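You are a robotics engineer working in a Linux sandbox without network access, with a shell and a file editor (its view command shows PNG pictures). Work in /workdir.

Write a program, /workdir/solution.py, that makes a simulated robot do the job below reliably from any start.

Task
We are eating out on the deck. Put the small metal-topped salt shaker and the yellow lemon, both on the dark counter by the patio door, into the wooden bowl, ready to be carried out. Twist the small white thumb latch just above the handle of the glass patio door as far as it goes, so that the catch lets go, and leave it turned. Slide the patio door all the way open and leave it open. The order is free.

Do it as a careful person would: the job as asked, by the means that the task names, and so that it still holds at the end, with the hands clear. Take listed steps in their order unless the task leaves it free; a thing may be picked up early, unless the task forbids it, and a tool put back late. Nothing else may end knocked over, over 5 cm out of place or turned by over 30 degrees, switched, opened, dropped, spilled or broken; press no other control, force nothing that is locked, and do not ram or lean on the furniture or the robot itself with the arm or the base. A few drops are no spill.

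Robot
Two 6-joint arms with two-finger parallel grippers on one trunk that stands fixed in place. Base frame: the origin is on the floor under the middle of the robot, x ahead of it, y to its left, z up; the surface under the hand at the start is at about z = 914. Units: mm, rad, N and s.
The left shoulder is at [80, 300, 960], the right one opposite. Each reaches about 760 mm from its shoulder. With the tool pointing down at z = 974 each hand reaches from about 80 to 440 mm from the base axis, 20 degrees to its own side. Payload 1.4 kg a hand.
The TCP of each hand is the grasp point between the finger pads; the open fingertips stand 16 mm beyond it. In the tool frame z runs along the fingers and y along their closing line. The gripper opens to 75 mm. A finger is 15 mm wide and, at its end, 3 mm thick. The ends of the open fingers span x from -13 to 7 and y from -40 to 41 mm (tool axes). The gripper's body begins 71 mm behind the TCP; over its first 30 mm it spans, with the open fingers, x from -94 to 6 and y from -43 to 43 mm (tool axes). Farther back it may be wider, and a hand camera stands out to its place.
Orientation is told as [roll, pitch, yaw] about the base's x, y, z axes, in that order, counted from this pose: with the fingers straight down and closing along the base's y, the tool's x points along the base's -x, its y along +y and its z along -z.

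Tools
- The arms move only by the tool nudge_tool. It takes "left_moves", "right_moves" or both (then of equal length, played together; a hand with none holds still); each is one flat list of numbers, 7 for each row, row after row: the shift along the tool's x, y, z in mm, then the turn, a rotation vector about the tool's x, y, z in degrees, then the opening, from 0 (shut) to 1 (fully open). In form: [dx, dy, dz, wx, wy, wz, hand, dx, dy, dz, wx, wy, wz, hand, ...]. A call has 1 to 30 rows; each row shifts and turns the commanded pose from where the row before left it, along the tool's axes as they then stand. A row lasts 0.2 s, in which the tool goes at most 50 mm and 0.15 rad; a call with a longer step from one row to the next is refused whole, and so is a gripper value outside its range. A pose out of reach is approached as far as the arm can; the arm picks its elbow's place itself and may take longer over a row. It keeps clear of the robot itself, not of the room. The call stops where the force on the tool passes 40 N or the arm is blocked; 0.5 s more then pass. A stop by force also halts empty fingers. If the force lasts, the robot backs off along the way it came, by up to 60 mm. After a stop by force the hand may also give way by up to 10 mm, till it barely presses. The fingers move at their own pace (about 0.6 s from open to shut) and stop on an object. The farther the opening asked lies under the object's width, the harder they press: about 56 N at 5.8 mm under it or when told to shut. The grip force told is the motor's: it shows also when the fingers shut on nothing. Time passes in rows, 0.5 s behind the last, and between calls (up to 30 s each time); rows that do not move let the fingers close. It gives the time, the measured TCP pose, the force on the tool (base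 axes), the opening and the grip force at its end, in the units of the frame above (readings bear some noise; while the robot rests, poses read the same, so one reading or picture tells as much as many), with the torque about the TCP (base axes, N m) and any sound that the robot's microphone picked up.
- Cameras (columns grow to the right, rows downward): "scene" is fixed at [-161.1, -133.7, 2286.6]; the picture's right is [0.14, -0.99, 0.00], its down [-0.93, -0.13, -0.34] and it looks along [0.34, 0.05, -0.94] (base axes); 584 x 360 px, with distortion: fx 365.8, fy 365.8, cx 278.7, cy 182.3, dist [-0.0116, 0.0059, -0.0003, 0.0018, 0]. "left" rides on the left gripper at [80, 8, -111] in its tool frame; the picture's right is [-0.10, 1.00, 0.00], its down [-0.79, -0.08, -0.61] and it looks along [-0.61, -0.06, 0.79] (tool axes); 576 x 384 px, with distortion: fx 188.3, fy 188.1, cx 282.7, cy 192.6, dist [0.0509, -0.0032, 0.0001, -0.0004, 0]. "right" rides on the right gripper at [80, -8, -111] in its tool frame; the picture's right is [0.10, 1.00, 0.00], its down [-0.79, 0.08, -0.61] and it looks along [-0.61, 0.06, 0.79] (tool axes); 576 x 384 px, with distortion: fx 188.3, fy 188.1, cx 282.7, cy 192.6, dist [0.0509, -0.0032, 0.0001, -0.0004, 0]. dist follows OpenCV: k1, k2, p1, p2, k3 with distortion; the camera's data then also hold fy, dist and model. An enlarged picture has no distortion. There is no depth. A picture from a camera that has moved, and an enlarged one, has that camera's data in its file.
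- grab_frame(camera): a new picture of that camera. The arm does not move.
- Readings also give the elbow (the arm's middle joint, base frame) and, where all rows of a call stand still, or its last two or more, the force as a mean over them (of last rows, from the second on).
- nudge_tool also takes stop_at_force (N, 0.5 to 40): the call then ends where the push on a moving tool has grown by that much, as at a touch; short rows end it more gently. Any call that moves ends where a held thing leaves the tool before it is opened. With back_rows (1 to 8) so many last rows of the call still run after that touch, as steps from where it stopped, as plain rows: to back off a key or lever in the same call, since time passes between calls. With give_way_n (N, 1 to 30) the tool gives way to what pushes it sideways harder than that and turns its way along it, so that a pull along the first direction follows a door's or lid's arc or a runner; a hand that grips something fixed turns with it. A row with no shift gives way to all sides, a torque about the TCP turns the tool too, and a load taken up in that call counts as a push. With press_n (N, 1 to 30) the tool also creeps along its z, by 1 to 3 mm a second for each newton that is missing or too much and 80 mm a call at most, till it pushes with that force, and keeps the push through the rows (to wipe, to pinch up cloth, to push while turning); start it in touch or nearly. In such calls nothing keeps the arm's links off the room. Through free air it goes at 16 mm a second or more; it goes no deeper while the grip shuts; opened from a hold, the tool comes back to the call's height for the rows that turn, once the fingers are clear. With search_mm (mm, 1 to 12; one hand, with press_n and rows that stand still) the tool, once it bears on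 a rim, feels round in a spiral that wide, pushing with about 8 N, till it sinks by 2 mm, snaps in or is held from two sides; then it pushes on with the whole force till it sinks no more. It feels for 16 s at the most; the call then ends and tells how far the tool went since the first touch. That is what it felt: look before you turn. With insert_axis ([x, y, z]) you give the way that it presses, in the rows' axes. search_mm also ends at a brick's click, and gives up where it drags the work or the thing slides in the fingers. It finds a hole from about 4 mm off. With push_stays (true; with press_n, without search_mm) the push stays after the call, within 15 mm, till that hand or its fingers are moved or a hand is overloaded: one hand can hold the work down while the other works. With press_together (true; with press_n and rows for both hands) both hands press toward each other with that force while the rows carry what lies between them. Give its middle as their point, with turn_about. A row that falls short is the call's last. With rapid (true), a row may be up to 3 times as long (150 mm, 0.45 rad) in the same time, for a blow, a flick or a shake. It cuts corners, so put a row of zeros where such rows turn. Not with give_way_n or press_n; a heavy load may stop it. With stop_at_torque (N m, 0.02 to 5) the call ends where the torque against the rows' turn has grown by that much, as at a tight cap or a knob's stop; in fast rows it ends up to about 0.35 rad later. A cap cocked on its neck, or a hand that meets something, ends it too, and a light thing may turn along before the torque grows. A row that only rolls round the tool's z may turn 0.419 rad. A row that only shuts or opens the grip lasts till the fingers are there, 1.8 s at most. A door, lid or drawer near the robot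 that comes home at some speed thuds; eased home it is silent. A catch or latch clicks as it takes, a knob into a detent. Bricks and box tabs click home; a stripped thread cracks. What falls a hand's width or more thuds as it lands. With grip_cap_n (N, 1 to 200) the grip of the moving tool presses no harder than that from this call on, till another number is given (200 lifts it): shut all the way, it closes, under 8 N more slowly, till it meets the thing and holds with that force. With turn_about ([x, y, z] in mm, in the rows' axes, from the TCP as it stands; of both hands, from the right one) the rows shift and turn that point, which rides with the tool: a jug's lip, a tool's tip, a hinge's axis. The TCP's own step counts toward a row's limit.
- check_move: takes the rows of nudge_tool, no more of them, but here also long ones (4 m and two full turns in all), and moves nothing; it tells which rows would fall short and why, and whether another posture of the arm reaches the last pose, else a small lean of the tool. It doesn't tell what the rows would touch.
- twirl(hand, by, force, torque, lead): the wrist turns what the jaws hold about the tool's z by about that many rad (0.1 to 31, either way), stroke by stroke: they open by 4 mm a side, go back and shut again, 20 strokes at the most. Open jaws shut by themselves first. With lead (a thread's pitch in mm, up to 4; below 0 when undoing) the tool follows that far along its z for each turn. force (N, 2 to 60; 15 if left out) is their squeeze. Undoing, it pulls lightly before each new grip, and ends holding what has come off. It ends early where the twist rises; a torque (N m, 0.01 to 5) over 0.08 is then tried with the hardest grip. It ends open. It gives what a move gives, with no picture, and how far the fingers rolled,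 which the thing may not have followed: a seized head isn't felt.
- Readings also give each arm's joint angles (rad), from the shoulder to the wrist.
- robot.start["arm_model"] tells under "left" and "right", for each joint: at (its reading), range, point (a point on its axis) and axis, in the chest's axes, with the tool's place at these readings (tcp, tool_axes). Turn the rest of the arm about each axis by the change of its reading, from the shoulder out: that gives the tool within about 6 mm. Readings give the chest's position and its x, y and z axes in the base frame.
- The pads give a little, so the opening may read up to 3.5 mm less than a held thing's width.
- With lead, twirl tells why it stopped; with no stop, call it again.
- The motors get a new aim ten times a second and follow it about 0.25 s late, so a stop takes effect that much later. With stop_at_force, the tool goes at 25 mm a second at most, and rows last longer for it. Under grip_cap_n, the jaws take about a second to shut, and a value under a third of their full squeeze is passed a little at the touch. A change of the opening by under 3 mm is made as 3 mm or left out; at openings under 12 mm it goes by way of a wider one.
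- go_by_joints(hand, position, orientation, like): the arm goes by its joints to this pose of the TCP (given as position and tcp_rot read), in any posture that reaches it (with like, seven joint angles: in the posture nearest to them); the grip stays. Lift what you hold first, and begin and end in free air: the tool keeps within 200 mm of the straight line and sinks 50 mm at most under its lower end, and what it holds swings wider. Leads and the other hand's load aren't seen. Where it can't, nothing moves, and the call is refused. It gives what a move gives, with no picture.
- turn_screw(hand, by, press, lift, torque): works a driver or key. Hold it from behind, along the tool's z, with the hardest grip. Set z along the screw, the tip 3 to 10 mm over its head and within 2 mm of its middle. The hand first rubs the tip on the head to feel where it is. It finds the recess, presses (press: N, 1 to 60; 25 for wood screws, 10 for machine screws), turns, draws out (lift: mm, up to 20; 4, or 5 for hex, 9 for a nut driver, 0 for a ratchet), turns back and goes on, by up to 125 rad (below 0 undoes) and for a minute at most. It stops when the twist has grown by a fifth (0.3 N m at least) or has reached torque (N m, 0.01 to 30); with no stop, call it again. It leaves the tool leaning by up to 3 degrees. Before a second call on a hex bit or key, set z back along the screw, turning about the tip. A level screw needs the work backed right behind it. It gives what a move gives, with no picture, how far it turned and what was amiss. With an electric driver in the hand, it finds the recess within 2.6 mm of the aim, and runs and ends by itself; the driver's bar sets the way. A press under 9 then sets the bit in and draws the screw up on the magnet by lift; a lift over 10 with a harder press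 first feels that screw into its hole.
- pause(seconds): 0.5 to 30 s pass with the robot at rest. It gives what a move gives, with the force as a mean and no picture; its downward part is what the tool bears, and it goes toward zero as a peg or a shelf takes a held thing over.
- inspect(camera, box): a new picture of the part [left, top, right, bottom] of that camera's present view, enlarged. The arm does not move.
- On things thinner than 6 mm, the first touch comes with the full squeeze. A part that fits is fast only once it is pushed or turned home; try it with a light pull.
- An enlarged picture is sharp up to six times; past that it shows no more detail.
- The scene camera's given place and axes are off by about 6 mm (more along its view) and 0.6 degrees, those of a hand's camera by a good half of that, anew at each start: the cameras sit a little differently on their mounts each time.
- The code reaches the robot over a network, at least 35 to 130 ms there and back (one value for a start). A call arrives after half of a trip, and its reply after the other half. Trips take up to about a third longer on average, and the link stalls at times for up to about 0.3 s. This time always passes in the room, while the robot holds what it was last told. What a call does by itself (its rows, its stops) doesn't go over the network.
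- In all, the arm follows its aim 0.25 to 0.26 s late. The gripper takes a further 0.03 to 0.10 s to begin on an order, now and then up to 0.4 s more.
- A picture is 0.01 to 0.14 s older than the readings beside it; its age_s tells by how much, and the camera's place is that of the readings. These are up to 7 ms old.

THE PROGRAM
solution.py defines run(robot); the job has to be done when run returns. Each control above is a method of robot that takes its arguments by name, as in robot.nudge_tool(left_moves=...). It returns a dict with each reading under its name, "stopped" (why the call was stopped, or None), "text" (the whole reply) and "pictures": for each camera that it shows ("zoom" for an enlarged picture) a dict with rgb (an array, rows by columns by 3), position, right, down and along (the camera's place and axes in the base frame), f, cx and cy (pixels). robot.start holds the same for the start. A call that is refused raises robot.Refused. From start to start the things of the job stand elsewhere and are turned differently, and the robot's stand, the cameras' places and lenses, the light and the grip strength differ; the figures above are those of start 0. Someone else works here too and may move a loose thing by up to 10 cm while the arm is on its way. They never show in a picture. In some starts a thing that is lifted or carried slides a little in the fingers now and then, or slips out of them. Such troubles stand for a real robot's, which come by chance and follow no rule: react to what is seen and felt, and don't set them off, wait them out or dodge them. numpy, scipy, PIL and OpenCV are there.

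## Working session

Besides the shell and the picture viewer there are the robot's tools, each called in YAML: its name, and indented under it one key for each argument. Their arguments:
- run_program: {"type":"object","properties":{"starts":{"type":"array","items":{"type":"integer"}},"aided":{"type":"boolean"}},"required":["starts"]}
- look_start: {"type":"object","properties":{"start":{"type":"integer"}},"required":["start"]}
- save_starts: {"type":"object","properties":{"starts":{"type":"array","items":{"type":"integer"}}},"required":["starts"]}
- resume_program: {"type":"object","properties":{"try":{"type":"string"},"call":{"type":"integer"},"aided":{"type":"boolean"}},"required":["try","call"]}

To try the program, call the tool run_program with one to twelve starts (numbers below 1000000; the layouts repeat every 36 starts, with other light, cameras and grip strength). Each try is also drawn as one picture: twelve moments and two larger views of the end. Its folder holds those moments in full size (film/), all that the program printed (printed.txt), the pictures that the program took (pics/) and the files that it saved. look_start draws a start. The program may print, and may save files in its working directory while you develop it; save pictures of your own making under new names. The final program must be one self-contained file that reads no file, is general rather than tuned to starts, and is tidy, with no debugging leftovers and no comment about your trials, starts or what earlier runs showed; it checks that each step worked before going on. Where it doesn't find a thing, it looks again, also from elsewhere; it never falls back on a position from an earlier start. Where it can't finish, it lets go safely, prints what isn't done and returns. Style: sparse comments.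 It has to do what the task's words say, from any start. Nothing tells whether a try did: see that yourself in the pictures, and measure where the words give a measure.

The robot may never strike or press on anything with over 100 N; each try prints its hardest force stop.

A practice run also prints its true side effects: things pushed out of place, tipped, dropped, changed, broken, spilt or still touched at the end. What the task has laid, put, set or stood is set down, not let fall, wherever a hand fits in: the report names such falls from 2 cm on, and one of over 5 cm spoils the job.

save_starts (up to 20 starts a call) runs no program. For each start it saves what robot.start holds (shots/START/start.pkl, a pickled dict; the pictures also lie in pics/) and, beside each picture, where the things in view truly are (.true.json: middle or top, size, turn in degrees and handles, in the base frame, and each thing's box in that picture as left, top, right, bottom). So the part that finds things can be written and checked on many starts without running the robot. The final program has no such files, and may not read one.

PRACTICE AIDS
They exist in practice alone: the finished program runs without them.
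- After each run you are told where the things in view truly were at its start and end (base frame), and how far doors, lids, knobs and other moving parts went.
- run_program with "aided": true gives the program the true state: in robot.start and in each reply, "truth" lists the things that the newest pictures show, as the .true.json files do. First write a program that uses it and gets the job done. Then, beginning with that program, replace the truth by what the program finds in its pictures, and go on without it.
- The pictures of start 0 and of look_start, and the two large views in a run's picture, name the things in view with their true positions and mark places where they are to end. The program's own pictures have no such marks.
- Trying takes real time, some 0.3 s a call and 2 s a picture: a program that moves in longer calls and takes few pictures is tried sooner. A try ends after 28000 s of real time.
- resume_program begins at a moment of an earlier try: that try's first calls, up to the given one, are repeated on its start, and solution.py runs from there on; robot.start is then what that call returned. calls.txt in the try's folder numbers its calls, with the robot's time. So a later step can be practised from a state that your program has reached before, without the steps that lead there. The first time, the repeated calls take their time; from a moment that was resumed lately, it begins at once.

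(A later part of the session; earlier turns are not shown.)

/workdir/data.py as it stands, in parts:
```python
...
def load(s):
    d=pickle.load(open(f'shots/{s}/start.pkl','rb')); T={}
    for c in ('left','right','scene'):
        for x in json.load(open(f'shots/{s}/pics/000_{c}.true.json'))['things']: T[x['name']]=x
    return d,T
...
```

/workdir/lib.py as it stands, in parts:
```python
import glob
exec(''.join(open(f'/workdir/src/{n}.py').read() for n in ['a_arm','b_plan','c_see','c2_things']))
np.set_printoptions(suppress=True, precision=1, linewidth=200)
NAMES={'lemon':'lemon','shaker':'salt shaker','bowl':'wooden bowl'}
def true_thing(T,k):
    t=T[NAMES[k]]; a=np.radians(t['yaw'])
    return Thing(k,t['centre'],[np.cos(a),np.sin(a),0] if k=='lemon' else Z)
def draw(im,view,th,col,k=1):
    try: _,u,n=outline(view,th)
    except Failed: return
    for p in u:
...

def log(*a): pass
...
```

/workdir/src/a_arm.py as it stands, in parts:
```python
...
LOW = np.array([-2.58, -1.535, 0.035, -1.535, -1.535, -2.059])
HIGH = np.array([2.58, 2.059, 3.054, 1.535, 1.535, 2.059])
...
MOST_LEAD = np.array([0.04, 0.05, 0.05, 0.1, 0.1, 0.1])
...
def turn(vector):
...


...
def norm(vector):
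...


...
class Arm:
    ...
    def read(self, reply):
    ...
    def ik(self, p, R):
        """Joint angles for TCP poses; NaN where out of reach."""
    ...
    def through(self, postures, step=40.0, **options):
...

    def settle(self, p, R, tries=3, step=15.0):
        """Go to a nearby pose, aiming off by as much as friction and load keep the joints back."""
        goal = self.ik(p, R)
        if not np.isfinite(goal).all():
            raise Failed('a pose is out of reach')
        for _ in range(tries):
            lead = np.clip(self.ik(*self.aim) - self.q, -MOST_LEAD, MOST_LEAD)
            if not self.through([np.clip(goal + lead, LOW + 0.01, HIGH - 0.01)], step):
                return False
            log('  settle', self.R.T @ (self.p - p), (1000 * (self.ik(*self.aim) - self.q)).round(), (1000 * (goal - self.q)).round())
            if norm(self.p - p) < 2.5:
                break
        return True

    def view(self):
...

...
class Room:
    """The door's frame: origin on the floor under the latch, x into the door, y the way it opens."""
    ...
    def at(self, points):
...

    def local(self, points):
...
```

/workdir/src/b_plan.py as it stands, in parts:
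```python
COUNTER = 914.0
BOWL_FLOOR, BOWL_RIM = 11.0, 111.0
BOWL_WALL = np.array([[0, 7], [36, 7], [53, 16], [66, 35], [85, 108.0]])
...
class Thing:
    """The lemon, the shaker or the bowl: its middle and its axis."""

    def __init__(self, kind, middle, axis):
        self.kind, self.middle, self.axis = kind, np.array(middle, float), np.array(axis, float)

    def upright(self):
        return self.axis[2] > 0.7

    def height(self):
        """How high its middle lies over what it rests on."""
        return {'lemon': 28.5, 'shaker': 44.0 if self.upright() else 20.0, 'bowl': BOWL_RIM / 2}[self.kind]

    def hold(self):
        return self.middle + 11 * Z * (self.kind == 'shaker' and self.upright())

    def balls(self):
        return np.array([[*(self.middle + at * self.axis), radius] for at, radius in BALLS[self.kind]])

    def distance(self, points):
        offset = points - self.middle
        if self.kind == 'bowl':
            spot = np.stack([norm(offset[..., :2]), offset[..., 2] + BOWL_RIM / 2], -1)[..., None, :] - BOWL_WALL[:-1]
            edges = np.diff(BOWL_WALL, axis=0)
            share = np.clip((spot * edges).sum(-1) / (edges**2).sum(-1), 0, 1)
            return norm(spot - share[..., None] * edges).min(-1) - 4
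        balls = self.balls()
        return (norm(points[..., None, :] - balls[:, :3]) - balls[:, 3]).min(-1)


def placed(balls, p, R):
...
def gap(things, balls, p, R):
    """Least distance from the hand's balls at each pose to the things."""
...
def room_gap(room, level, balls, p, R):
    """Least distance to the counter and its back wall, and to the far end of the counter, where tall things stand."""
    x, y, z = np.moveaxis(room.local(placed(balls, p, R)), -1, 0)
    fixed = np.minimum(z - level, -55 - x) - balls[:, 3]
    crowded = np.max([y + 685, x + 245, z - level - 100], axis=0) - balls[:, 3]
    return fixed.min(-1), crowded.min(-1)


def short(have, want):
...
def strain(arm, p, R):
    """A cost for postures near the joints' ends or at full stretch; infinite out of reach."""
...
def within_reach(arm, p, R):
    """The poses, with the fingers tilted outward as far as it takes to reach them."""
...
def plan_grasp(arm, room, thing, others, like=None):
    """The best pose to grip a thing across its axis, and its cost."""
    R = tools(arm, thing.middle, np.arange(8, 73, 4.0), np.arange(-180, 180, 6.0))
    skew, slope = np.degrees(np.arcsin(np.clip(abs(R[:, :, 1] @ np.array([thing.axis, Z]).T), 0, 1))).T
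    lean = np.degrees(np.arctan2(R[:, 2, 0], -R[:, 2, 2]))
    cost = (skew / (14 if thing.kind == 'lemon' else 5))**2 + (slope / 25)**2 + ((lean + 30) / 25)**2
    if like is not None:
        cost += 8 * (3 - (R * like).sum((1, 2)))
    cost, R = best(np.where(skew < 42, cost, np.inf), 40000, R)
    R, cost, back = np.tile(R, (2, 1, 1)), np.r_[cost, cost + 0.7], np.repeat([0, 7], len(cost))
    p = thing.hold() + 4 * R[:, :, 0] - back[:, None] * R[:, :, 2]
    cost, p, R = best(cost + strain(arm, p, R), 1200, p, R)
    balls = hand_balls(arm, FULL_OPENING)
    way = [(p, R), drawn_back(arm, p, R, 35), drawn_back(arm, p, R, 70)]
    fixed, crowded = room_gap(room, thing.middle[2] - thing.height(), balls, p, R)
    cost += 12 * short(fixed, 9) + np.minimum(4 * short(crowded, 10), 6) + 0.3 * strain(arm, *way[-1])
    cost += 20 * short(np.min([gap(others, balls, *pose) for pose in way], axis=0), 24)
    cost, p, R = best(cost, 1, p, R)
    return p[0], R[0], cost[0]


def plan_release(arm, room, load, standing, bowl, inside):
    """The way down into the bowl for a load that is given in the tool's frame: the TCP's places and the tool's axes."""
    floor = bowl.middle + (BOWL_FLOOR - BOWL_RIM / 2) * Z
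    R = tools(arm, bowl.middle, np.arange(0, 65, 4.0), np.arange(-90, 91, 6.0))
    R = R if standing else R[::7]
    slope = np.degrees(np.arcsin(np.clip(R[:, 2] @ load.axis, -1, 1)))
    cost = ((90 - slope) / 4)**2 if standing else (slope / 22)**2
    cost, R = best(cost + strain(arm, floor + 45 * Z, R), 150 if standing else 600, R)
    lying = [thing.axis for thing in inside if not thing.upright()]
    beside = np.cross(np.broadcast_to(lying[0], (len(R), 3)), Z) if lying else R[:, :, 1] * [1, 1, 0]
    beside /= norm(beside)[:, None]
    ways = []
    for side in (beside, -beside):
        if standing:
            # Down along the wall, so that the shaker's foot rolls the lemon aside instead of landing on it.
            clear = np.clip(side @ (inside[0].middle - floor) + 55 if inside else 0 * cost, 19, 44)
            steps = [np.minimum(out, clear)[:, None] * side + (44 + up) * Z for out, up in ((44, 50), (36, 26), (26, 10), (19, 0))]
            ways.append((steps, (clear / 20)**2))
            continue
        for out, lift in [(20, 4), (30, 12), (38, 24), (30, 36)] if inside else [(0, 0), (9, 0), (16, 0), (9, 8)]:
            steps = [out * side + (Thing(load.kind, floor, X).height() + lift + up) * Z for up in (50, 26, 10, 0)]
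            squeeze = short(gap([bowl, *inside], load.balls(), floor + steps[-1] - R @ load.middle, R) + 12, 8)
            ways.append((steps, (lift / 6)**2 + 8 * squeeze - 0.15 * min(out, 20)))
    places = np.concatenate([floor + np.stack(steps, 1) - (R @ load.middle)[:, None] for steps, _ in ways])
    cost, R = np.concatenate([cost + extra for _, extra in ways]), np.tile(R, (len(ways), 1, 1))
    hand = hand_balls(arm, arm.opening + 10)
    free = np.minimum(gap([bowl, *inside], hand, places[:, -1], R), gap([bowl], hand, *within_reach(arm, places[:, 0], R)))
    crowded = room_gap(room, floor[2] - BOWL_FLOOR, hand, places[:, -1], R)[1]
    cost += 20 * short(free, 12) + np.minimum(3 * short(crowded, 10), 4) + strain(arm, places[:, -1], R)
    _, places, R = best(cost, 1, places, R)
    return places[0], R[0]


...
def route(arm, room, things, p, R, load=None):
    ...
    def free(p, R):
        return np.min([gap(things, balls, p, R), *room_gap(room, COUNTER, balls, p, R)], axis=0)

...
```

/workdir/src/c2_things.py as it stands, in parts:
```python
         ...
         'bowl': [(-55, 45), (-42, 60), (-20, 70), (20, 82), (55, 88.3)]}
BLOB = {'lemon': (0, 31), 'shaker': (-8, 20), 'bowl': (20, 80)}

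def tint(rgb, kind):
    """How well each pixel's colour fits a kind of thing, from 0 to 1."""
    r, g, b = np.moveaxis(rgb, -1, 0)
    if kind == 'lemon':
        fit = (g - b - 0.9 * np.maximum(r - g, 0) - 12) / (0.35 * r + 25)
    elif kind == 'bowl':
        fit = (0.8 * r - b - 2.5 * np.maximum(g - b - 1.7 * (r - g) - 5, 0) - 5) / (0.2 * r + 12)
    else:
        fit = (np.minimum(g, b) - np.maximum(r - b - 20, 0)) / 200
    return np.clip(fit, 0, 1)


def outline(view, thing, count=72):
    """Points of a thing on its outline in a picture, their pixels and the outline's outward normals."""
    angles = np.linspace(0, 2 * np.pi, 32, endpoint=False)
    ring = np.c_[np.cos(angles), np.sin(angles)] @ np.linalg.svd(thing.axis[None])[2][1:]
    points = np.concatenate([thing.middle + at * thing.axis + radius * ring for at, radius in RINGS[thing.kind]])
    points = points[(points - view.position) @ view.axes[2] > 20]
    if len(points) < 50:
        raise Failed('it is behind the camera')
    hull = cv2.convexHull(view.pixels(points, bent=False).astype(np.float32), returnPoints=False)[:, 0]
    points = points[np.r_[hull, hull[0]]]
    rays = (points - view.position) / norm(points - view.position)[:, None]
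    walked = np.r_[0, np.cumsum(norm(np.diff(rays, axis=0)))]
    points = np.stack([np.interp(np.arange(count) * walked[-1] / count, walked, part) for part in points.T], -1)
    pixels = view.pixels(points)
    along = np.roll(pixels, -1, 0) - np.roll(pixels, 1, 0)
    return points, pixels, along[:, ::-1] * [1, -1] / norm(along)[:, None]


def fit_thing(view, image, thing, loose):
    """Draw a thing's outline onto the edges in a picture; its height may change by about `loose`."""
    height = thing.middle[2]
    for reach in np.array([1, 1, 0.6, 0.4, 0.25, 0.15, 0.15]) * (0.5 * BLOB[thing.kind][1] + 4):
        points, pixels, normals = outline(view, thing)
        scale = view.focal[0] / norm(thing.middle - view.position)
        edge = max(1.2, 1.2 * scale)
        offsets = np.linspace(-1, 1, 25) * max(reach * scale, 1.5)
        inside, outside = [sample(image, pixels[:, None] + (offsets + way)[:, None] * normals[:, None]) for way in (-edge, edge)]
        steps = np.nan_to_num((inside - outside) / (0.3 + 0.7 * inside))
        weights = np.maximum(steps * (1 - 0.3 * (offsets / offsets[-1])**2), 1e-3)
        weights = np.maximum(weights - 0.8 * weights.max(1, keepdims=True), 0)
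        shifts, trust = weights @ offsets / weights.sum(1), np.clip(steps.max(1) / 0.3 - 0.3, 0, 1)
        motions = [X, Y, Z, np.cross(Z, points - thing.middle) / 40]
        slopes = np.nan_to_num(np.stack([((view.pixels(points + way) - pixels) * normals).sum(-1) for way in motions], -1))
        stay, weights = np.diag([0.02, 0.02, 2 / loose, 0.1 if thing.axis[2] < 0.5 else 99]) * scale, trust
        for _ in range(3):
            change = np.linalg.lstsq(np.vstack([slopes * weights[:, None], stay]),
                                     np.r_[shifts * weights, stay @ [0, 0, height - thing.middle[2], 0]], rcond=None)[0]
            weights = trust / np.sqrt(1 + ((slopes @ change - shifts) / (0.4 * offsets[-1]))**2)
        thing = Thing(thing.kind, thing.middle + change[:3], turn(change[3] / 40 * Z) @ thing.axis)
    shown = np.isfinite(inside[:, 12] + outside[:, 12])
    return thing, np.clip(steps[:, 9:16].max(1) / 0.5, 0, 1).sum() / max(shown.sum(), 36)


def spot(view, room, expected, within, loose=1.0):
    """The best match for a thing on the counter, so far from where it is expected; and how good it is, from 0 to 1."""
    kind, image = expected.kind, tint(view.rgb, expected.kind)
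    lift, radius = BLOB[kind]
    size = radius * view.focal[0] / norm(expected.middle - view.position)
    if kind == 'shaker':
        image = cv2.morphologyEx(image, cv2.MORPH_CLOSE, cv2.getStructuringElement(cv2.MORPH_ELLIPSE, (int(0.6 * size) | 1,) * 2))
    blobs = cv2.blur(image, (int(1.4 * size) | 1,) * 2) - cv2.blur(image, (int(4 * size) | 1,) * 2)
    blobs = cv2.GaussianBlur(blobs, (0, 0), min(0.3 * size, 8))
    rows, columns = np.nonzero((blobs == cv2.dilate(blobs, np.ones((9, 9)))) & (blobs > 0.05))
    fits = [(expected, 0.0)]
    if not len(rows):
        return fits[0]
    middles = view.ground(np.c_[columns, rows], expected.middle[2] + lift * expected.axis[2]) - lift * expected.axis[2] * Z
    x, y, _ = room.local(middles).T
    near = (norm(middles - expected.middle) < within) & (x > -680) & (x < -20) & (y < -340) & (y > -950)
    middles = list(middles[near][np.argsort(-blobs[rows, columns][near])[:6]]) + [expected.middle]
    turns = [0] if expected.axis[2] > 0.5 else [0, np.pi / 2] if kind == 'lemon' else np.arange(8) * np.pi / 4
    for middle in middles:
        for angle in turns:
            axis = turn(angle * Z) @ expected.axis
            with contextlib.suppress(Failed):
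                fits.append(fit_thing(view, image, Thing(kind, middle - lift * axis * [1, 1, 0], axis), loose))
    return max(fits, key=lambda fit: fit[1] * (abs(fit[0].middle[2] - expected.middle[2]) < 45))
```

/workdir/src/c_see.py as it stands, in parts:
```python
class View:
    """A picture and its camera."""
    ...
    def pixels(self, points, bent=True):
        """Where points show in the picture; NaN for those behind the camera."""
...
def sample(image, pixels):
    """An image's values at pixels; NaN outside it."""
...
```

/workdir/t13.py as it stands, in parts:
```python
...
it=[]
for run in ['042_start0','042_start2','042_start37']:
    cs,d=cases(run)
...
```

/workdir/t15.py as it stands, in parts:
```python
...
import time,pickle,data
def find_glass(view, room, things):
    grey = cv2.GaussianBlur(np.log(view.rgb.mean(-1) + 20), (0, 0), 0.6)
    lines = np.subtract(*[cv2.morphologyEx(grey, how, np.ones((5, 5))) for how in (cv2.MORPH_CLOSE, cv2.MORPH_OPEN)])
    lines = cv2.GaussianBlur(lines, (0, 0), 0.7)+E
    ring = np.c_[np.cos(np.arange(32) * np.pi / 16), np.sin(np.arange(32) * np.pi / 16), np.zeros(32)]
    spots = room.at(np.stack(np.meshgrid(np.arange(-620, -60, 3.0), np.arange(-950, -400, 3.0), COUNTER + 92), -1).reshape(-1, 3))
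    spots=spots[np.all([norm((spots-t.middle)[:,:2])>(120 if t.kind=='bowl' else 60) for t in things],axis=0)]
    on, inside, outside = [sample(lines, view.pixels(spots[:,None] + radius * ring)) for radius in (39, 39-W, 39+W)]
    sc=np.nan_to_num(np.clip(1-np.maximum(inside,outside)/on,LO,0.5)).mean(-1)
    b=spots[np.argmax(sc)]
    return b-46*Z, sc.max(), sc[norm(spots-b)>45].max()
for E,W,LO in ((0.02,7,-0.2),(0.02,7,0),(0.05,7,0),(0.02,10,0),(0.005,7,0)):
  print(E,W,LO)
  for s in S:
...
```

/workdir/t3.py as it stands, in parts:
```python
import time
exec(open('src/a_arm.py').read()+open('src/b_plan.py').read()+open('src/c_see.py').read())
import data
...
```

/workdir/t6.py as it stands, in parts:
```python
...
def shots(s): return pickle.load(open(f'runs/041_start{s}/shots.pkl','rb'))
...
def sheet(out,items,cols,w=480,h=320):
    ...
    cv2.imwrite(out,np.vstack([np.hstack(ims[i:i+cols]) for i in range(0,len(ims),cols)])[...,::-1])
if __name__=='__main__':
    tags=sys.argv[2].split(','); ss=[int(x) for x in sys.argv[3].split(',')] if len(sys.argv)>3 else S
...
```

View /workdir/v/a.png

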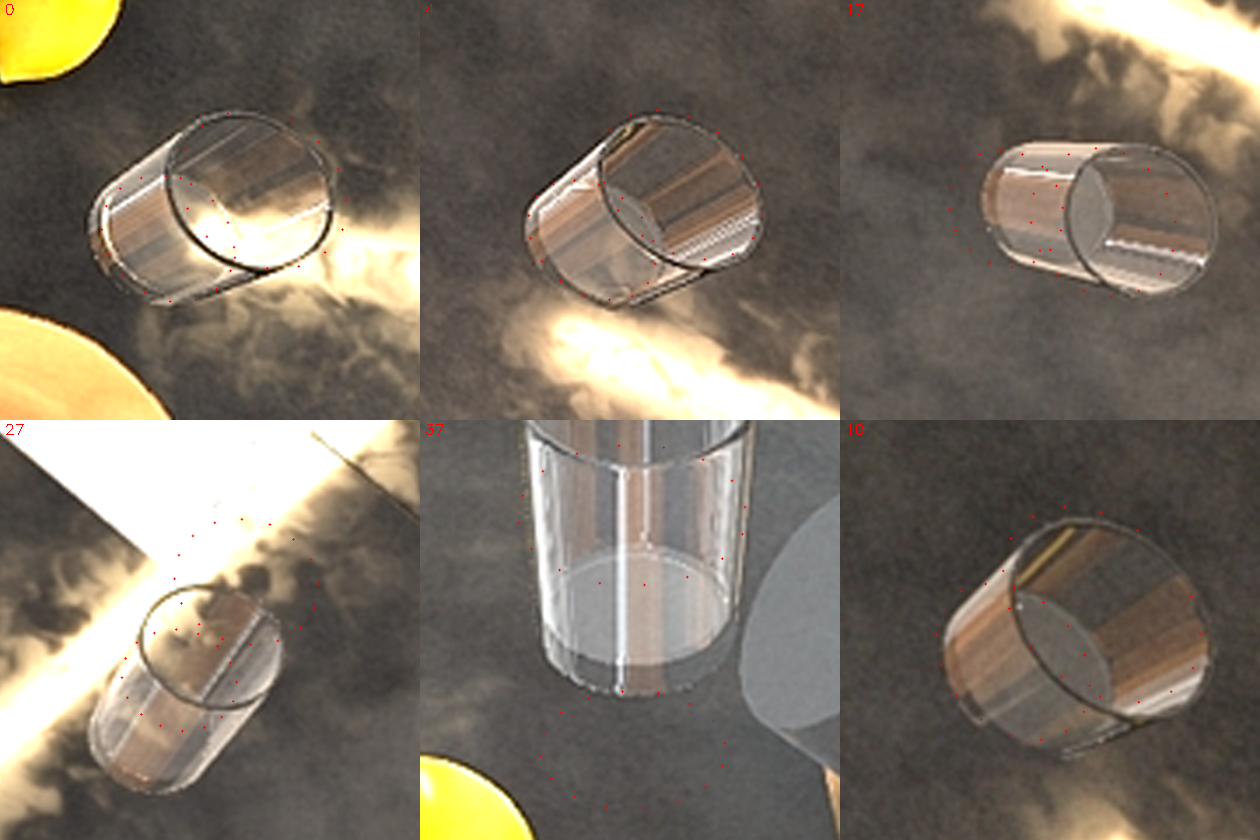

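```bash
cd /workdir && cp -r src src_bak5 && python3 - <<'E'
import re
def sub(path, old, new, count=1):
    s=open(path).read()
    assert old in s, (path, old)
    open(path,'w').write(s.replace(old,new,count))

# settle
sub('src/a_arm.py','''        for _ in range(tries):
            lead = np.clip(self.ik(*self.aim) - self.q, -MOST_LEAD, MOST_LEAD)
            if not self.through([np.clip(goal + lead, LOW + 0.01, HIGH - 0.01)], step):
                return False
            log('  settle', self.R.T @ (self.p - p), (1000 * (self.ik(*self.aim) - self.q)).round(), (1000 * (goal - self.q)).round())
            if norm(self.p - p) < 2.5:
                break
''','''        lead = 0.5 * (self.ik(*self.aim) - self.q)
        for _ in range(tries):
            lead = np.clip(lead, -MOST_LEAD, MOST_LEAD)
            if not self.through([np.clip(goal + lead, LOW + 0.01, HIGH - 0.01)], step):
                return False
            log('  settle', self.R.T @ (self.p - p), (1000 * lead).round(), (1000 * (goal - self.q)).round())
            if norm(self.R.T @ (self.p - p) / [4, 2.2, 4]) < 1:
                break
            lead += 0.7 * (goal - self.q)
''')

# plan
p='src/b_plan.py'
sub(p,'BOWL_FLOOR, BOWL_RIM = 11.0, 111.0','BOWL_FLOOR, BOWL_RIM = 8.0, 111.0')
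sub(p,'"""The lemon, the shaker or the bowl: its middle and its axis."""','"""The lemon, the shaker, the bowl or the drinking glass: its middle and its axis."""')
sub(p,"'bowl': BOWL_RIM / 2}[self.kind]","'bowl': BOWL_RIM / 2, 'glass': 46.0}[self.kind]")
sub(p,'''        balls = self.balls()
        return (norm(''','''        if self.kind == 'glass':
            return np.maximum(norm(offset[..., :2]) - 48, offset[..., 2] - 48)
        balls = self.balls()
        return (norm(''')
sub(p,'''    """Least distance to the counter and its back wall, and to the far end of the counter, where tall things stand."""
    x, y, z = np.moveaxis(room.local(placed(balls, p, R)), -1, 0)
    fixed = np.minimum(z - level, -55 - x) - balls[:, 3]
    crowded = np.max([y + 685, x + 245, z - level - 100], axis=0) - balls[:, 3]
    return fixed.min(-1), crowded.min(-1)
''','''    """Least distance to the counter and its back wall."""
    x, _, z = np.moveaxis(room.local(placed(balls, p, R)), -1, 0)
    return (np.minimum(z - level, -55 - x) - balls[:, 3]).min(-1)
''')
sub(p,'''    fixed, crowded = room_gap(room, thing.middle[2] - thing.height(), balls, p, R)
    cost += 12 * short(fixed, 9) + np.minimum(4 * short(crowded, 10), 6) + 0.3 * strain(arm, *way[-1])
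    cost += 20 * short(np.min([gap(others, balls, *pose) for pose in way], axis=0), 24)
''','''    cost += 12 * short(room_gap(room, thing.middle[2] - thing.height(), balls, p, R), 9) + 0.3 * strain(arm, *way[-1])
    cost += 20 * short(np.min([gap(others, balls, *pose) for pose in way], axis=0), 24)
    sight = np.linspace(placed(balls[-1:], *way[1])[:, 0], thing.middle, 9, axis=1)[:, :-1]
    cost += sum(np.minimum(2 * short(other.distance(sight).min(-1), 15), 3) for other in others)
''')
sub(p,'def plan_release(arm, room, load, standing, bowl, inside):','def plan_release(arm, load, standing, bowl, inside, around):')
sub(p,'''            clear = np.clip(side @ (inside[0].middle - floor) + 55 if inside else 0 * cost, 19, 44)
            steps = [np.minimum(out, clear)[:, None] * side + (44 + up) * Z for out, up in ((44, 50), (36, 26), (26, 10), (19, 0))]''',
'''            clear = np.clip(side @ (inside[0].middle - floor) + 55 if inside else 0 * cost, 12, 44)
            steps = [np.minimum(out, clear)[:, None] * side + (44 + up) * Z for out, up in ((44, 50), (38, 26), (30, 10), (24, 0))]''')
sub(p,'''    free = np.minimum(gap([bowl, *inside], hand, places[:, -1], R), gap([bowl], hand, *within_reach(arm, places[:, 0], R)))
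    crowded = room_gap(room, floor[2] - BOWL_FLOOR, hand, places[:, -1], R)[1]
    cost += 20 * short(free, 12) + np.minimum(3 * short(crowded, 10), 4) + strain(arm, places[:, -1], R)
''','''    free = np.minimum(gap([bowl, *inside, *around], hand, places[:, -1], R), gap([bowl], hand, *within_reach(arm, places[:, 0], R)))
    cost += 20 * short(free, 12) + strain(arm, places[:, -1], R)
''')
sub(p,"return np.min([gap(things, balls, p, R), *room_gap(room, COUNTER, balls, p, R)], axis=0)","return np.minimum(gap(things, balls, p, R), room_gap(room, COUNTER, balls, p, R))")

p='src/c2_things.py'
sub(p,'''    else:
        fit = (np.minimum''','''    elif kind == 'pale':
        fit = (0.6 - (r - b) / (r + 10)) / 0.3
    else:
        fit = (np.minimum''')
sub(p,'''def fit_thing(view, image, thing, loose):
    """Draw a thing's outline onto the edges in a picture; its height may change by about `loose`."""''','''def fit_thing(view, image, thing, firm):
    """Draw a thing's outline onto the edges in a picture, keeping its height so firmly."""''')
sub(p,'2 / loose','firm')
sub(p,'''def spot(view, room, expected, within, loose=1.0):
    """The best match for a thing on the counter, so far from where it is expected; and how good it is, from 0 to 1."""
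    kind, image = expected.kind, tint(view.rgb, expected.kind)
''','''def spot(view, room, expected, within, firm=8.0, mouth=None):
    """The best match for a thing near where it is expected, on the counter or in the bowl's mouth; and its worth, up to 1."""
    kind, image = expected.kind, tint(view.rgb, expected.kind)
    wood = cv2.morphologyEx(tint(view.rgb, 'bowl'), cv2.MORPH_OPEN, np.ones((5, 5))) > 0.5
    hidden = ~mouth if mouth is not None else cv2.dilate(np.uint8(wood & (kind != 'bowl')), np.ones((3, 3))) > 0
''')
sub(p,'''    blobs = cv2.blur(image, (int(1.4''','''    image[hidden] = 0
    blobs = cv2.blur(image, (int(1.4''')
sub(p,'''    fits = [(expected, 0.0)]
''','''    image[hidden], fits = np.nan, [(expected, 0.0)]
''')
sub(p,'axis), loose))','axis), firm))')
open(p,'a').write('''

def find_glass(view, room, things):
    """The drinking glass that stands on the counter, by the thin line of its rim."""
    grey = cv2.GaussianBlur(np.log(view.rgb.mean(-1) + 20), (0, 0), 0.6)
    lines = np.subtract(*[cv2.morphologyEx(grey, how, np.ones((5, 5))) for how in (cv2.MORPH_CLOSE, cv2.MORPH_OPEN)])
    lines = cv2.GaussianBlur(lines, (0, 0), 0.7) + 0.02
    tops = room.at(np.stack(np.meshgrid(np.arange(-620, -60, 3.0), np.arange(-900, -400, 3.0), COUNTER + 92), -1).reshape(-1, 3))
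    tops = tops[np.all([norm((tops - t.middle)[:, :2]) > (120 if t.kind == 'bowl' else 60) for t in things], axis=0)]
    on, inside, outside = [sample(lines, view.pixels(tops[:, None] + radius * CIRCLE)) for radius in (39, 32, 46)]
    scores = np.nan_to_num(np.clip(1 - np.maximum(inside, outside) / on, -0.2, 0.5)).mean(-1)
    return Thing('glass', tops[np.argmax(scores)] - 46 * Z, Z), scores.max()
''')
sub(p,'''    angles = np.linspace(0, 2 * np.pi, 32, endpoint=False)
    ring = np.c_[np.cos(angles), np.sin(angles)] @ np.linalg.svd(thing.axis[None])[2][1:]
''','''    ring = CIRCLE[:, :2] @ np.linalg.svd(thing.axis[None])[2][1:]
''')
sub(p,"BLOB = {","CIRCLE = turn(np.arange(32)[:, None] * np.pi / 16 * Z) @ X\nBLOB = {")
E
cat > t12.py <<'E'
from lib import *
import pickle,re,sys
from t6 import sheet
def cases(run):
    d=pickle.load(open(f'runs/{run}/shots.pkl','rb')); L=open(f'runs/{run}/log.txt').read().split('\n')
    o=[float(x) for x in re.findall(r'-?\d+\.?\d*(?:e-?\d+)?',L[0])[1:5]]; room=Room(o[0],o[1],o[3]); out=[]
    for l in L:
        w=l.split()
        if len(w)>2 and w[1]=='pic': i=int(w[2])
        if len(w)>2 and w[1]=='glance':
            v=[float(x) for x in re.findall(r'-?\d+\.?\d*',l[l.index('['):])]
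            out.append((i,d[i],room,Thing(w[2],np.array(v[:3])-v[7:10],np.array(v[3:6])/norm(np.array(v[3:6])))))
    return out,d
if __name__=='__main__':
  for run in ['042_start0','042_start21','042_start2','042_start37']:
    last={}
    for i,p,room,old in cases(run)[0][:12 if run!='042_start21' else 4]:
        v=View(p); near=norm(old.middle-v.position)<230
        if old.kind=='bowl' and i>2: continue
        if near: old=last[old.kind]
        th,sc=spot(v,room,old,60 if near else 220,2.5 if near else 0.05); last[th.kind]=th
        print(run[9:],i,th.kind,th.middle,th.axis.round(2),f'{sc:.2f} d{norm(th.middle-v.position):.0f}')
E
python3 t12.py
```

```text
0 1 bowl [ 133.8 -687.   975.3] [0. 0. 1.] 1.00 d264
0 2 lemon [ 402.2 -744.3  952.8] [-0.8  0.5  0. ] 0.99 d322
0 3 lemon [ 405.1 -748.5  952. ] [-0.8  0.5  0. ] 0.97 d204
0 4 lemon [ 404.4 -749.3  951.4] [-0.8  0.6  0. ] 0.76 d161
0 9 shaker [ 360.4 -577.3  955.5] [0. 0. 1.] 0.74 d283
0 10 shaker [ 361.1 -577.   955.4] [0. 0. 1.] 0.70 d203
0 11 shaker [ 361.5 -577.7  955.4] [0. 0. 1.] 0.68 d166
21 1 bowl [ 222.  -684.4  968.6] [0. 0. 1.] 1.00 d269
21 2 lemon [ 421.1 -775.1  946.5] [-0.8  0.6  0. ] 0.98 d312
21 3 shaker [ 365.4 -664.1  956.1] [0. 0. 1.] 0.74 d283
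21 4 shaker [ 369.3 -676.2  956.1] [0. 0. 1.] 0.67 d203
2 1 bowl [ 183.2 -655.2  976.3] [0. 0. 1.] 0.98 d259
2 2 lemon [ 475.3 -781.2  945.1] [0.2 1.  0. ] 1.00 d347
2 3 lemon [ 478.8 -780.5  945.8] [0. 1. 0.] 0.98 d189
2 4 lemon [ 479.3 -797.5  947.1] [-0.5  0.8  0. ] 0.87 d180
2 9 shaker [ 429.3 -608.4  961.6] [0. 0. 1.] 0.83 d296
2 10 shaker [ 430.8 -605.2  961.5] [0. 0. 1.] 0.72 d201
2 11 shaker [ 430.5 -606.5  961.4] [0. 0. 1.] 0.78 d170
37 2 bowl [ 170.8 -689.   978.6] [0. 0. 1.] 0.88 d235
37 4 lemon [ 380.6 -712.1  947.6] [ 0.4 -0.9  0. ] 1.00 d316
37 5 lemon [ 379.7 -709.3  947.4] [ 0.4 -0.9  0. ] 1.00 d193
37 6 lemon [ 382.3 -707.5  947.5] [ 0.5 -0.9  0. ] 1.00 d161
37 11 shaker [ 342.9 -584.6  958.7] [0. 0. 1.] 0.77 d285
37 12 shaker [ 340.3 -581.5  958.6] [0. 0. 1.] 0.72 d198
37 13 shaker [ 341.6 -579.4  958.8] [0. 0. 1.] 0.70 d168
```

```bash
cd /workdir && cat > t17.py <<'E'
from t12 import *
it=[]
for run,idx in [('042_start0',[4]),('042_start2',[3,4]),('042_start21',[4])]:
    for i,p,room,old in cases(run)[0]:
        if i not in idx: continue
        v=View(p); wood = cv2.morphologyEx(tint(v.rgb, 'bowl'), cv2.MORPH_OPEN, np.ones((5, 5))) > 0.5
        im=np.array(p['rgb']); m=np.repeat(tint(v.rgb,old.kind)[...,None]*255,3,-1); m[wood]=(255,0,0)
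        u=v.pixels(old.middle).astype(int); b=np.s_[max(u[1]-80,0):u[1]+80,max(u[0]-110,0):u[0]+110]
        it+=[(run[9:],im[b]),('',m[b])]
sheet('v/a.png',it,4,330,240)
E
python3 t17.py
```

```text
(no output)
```

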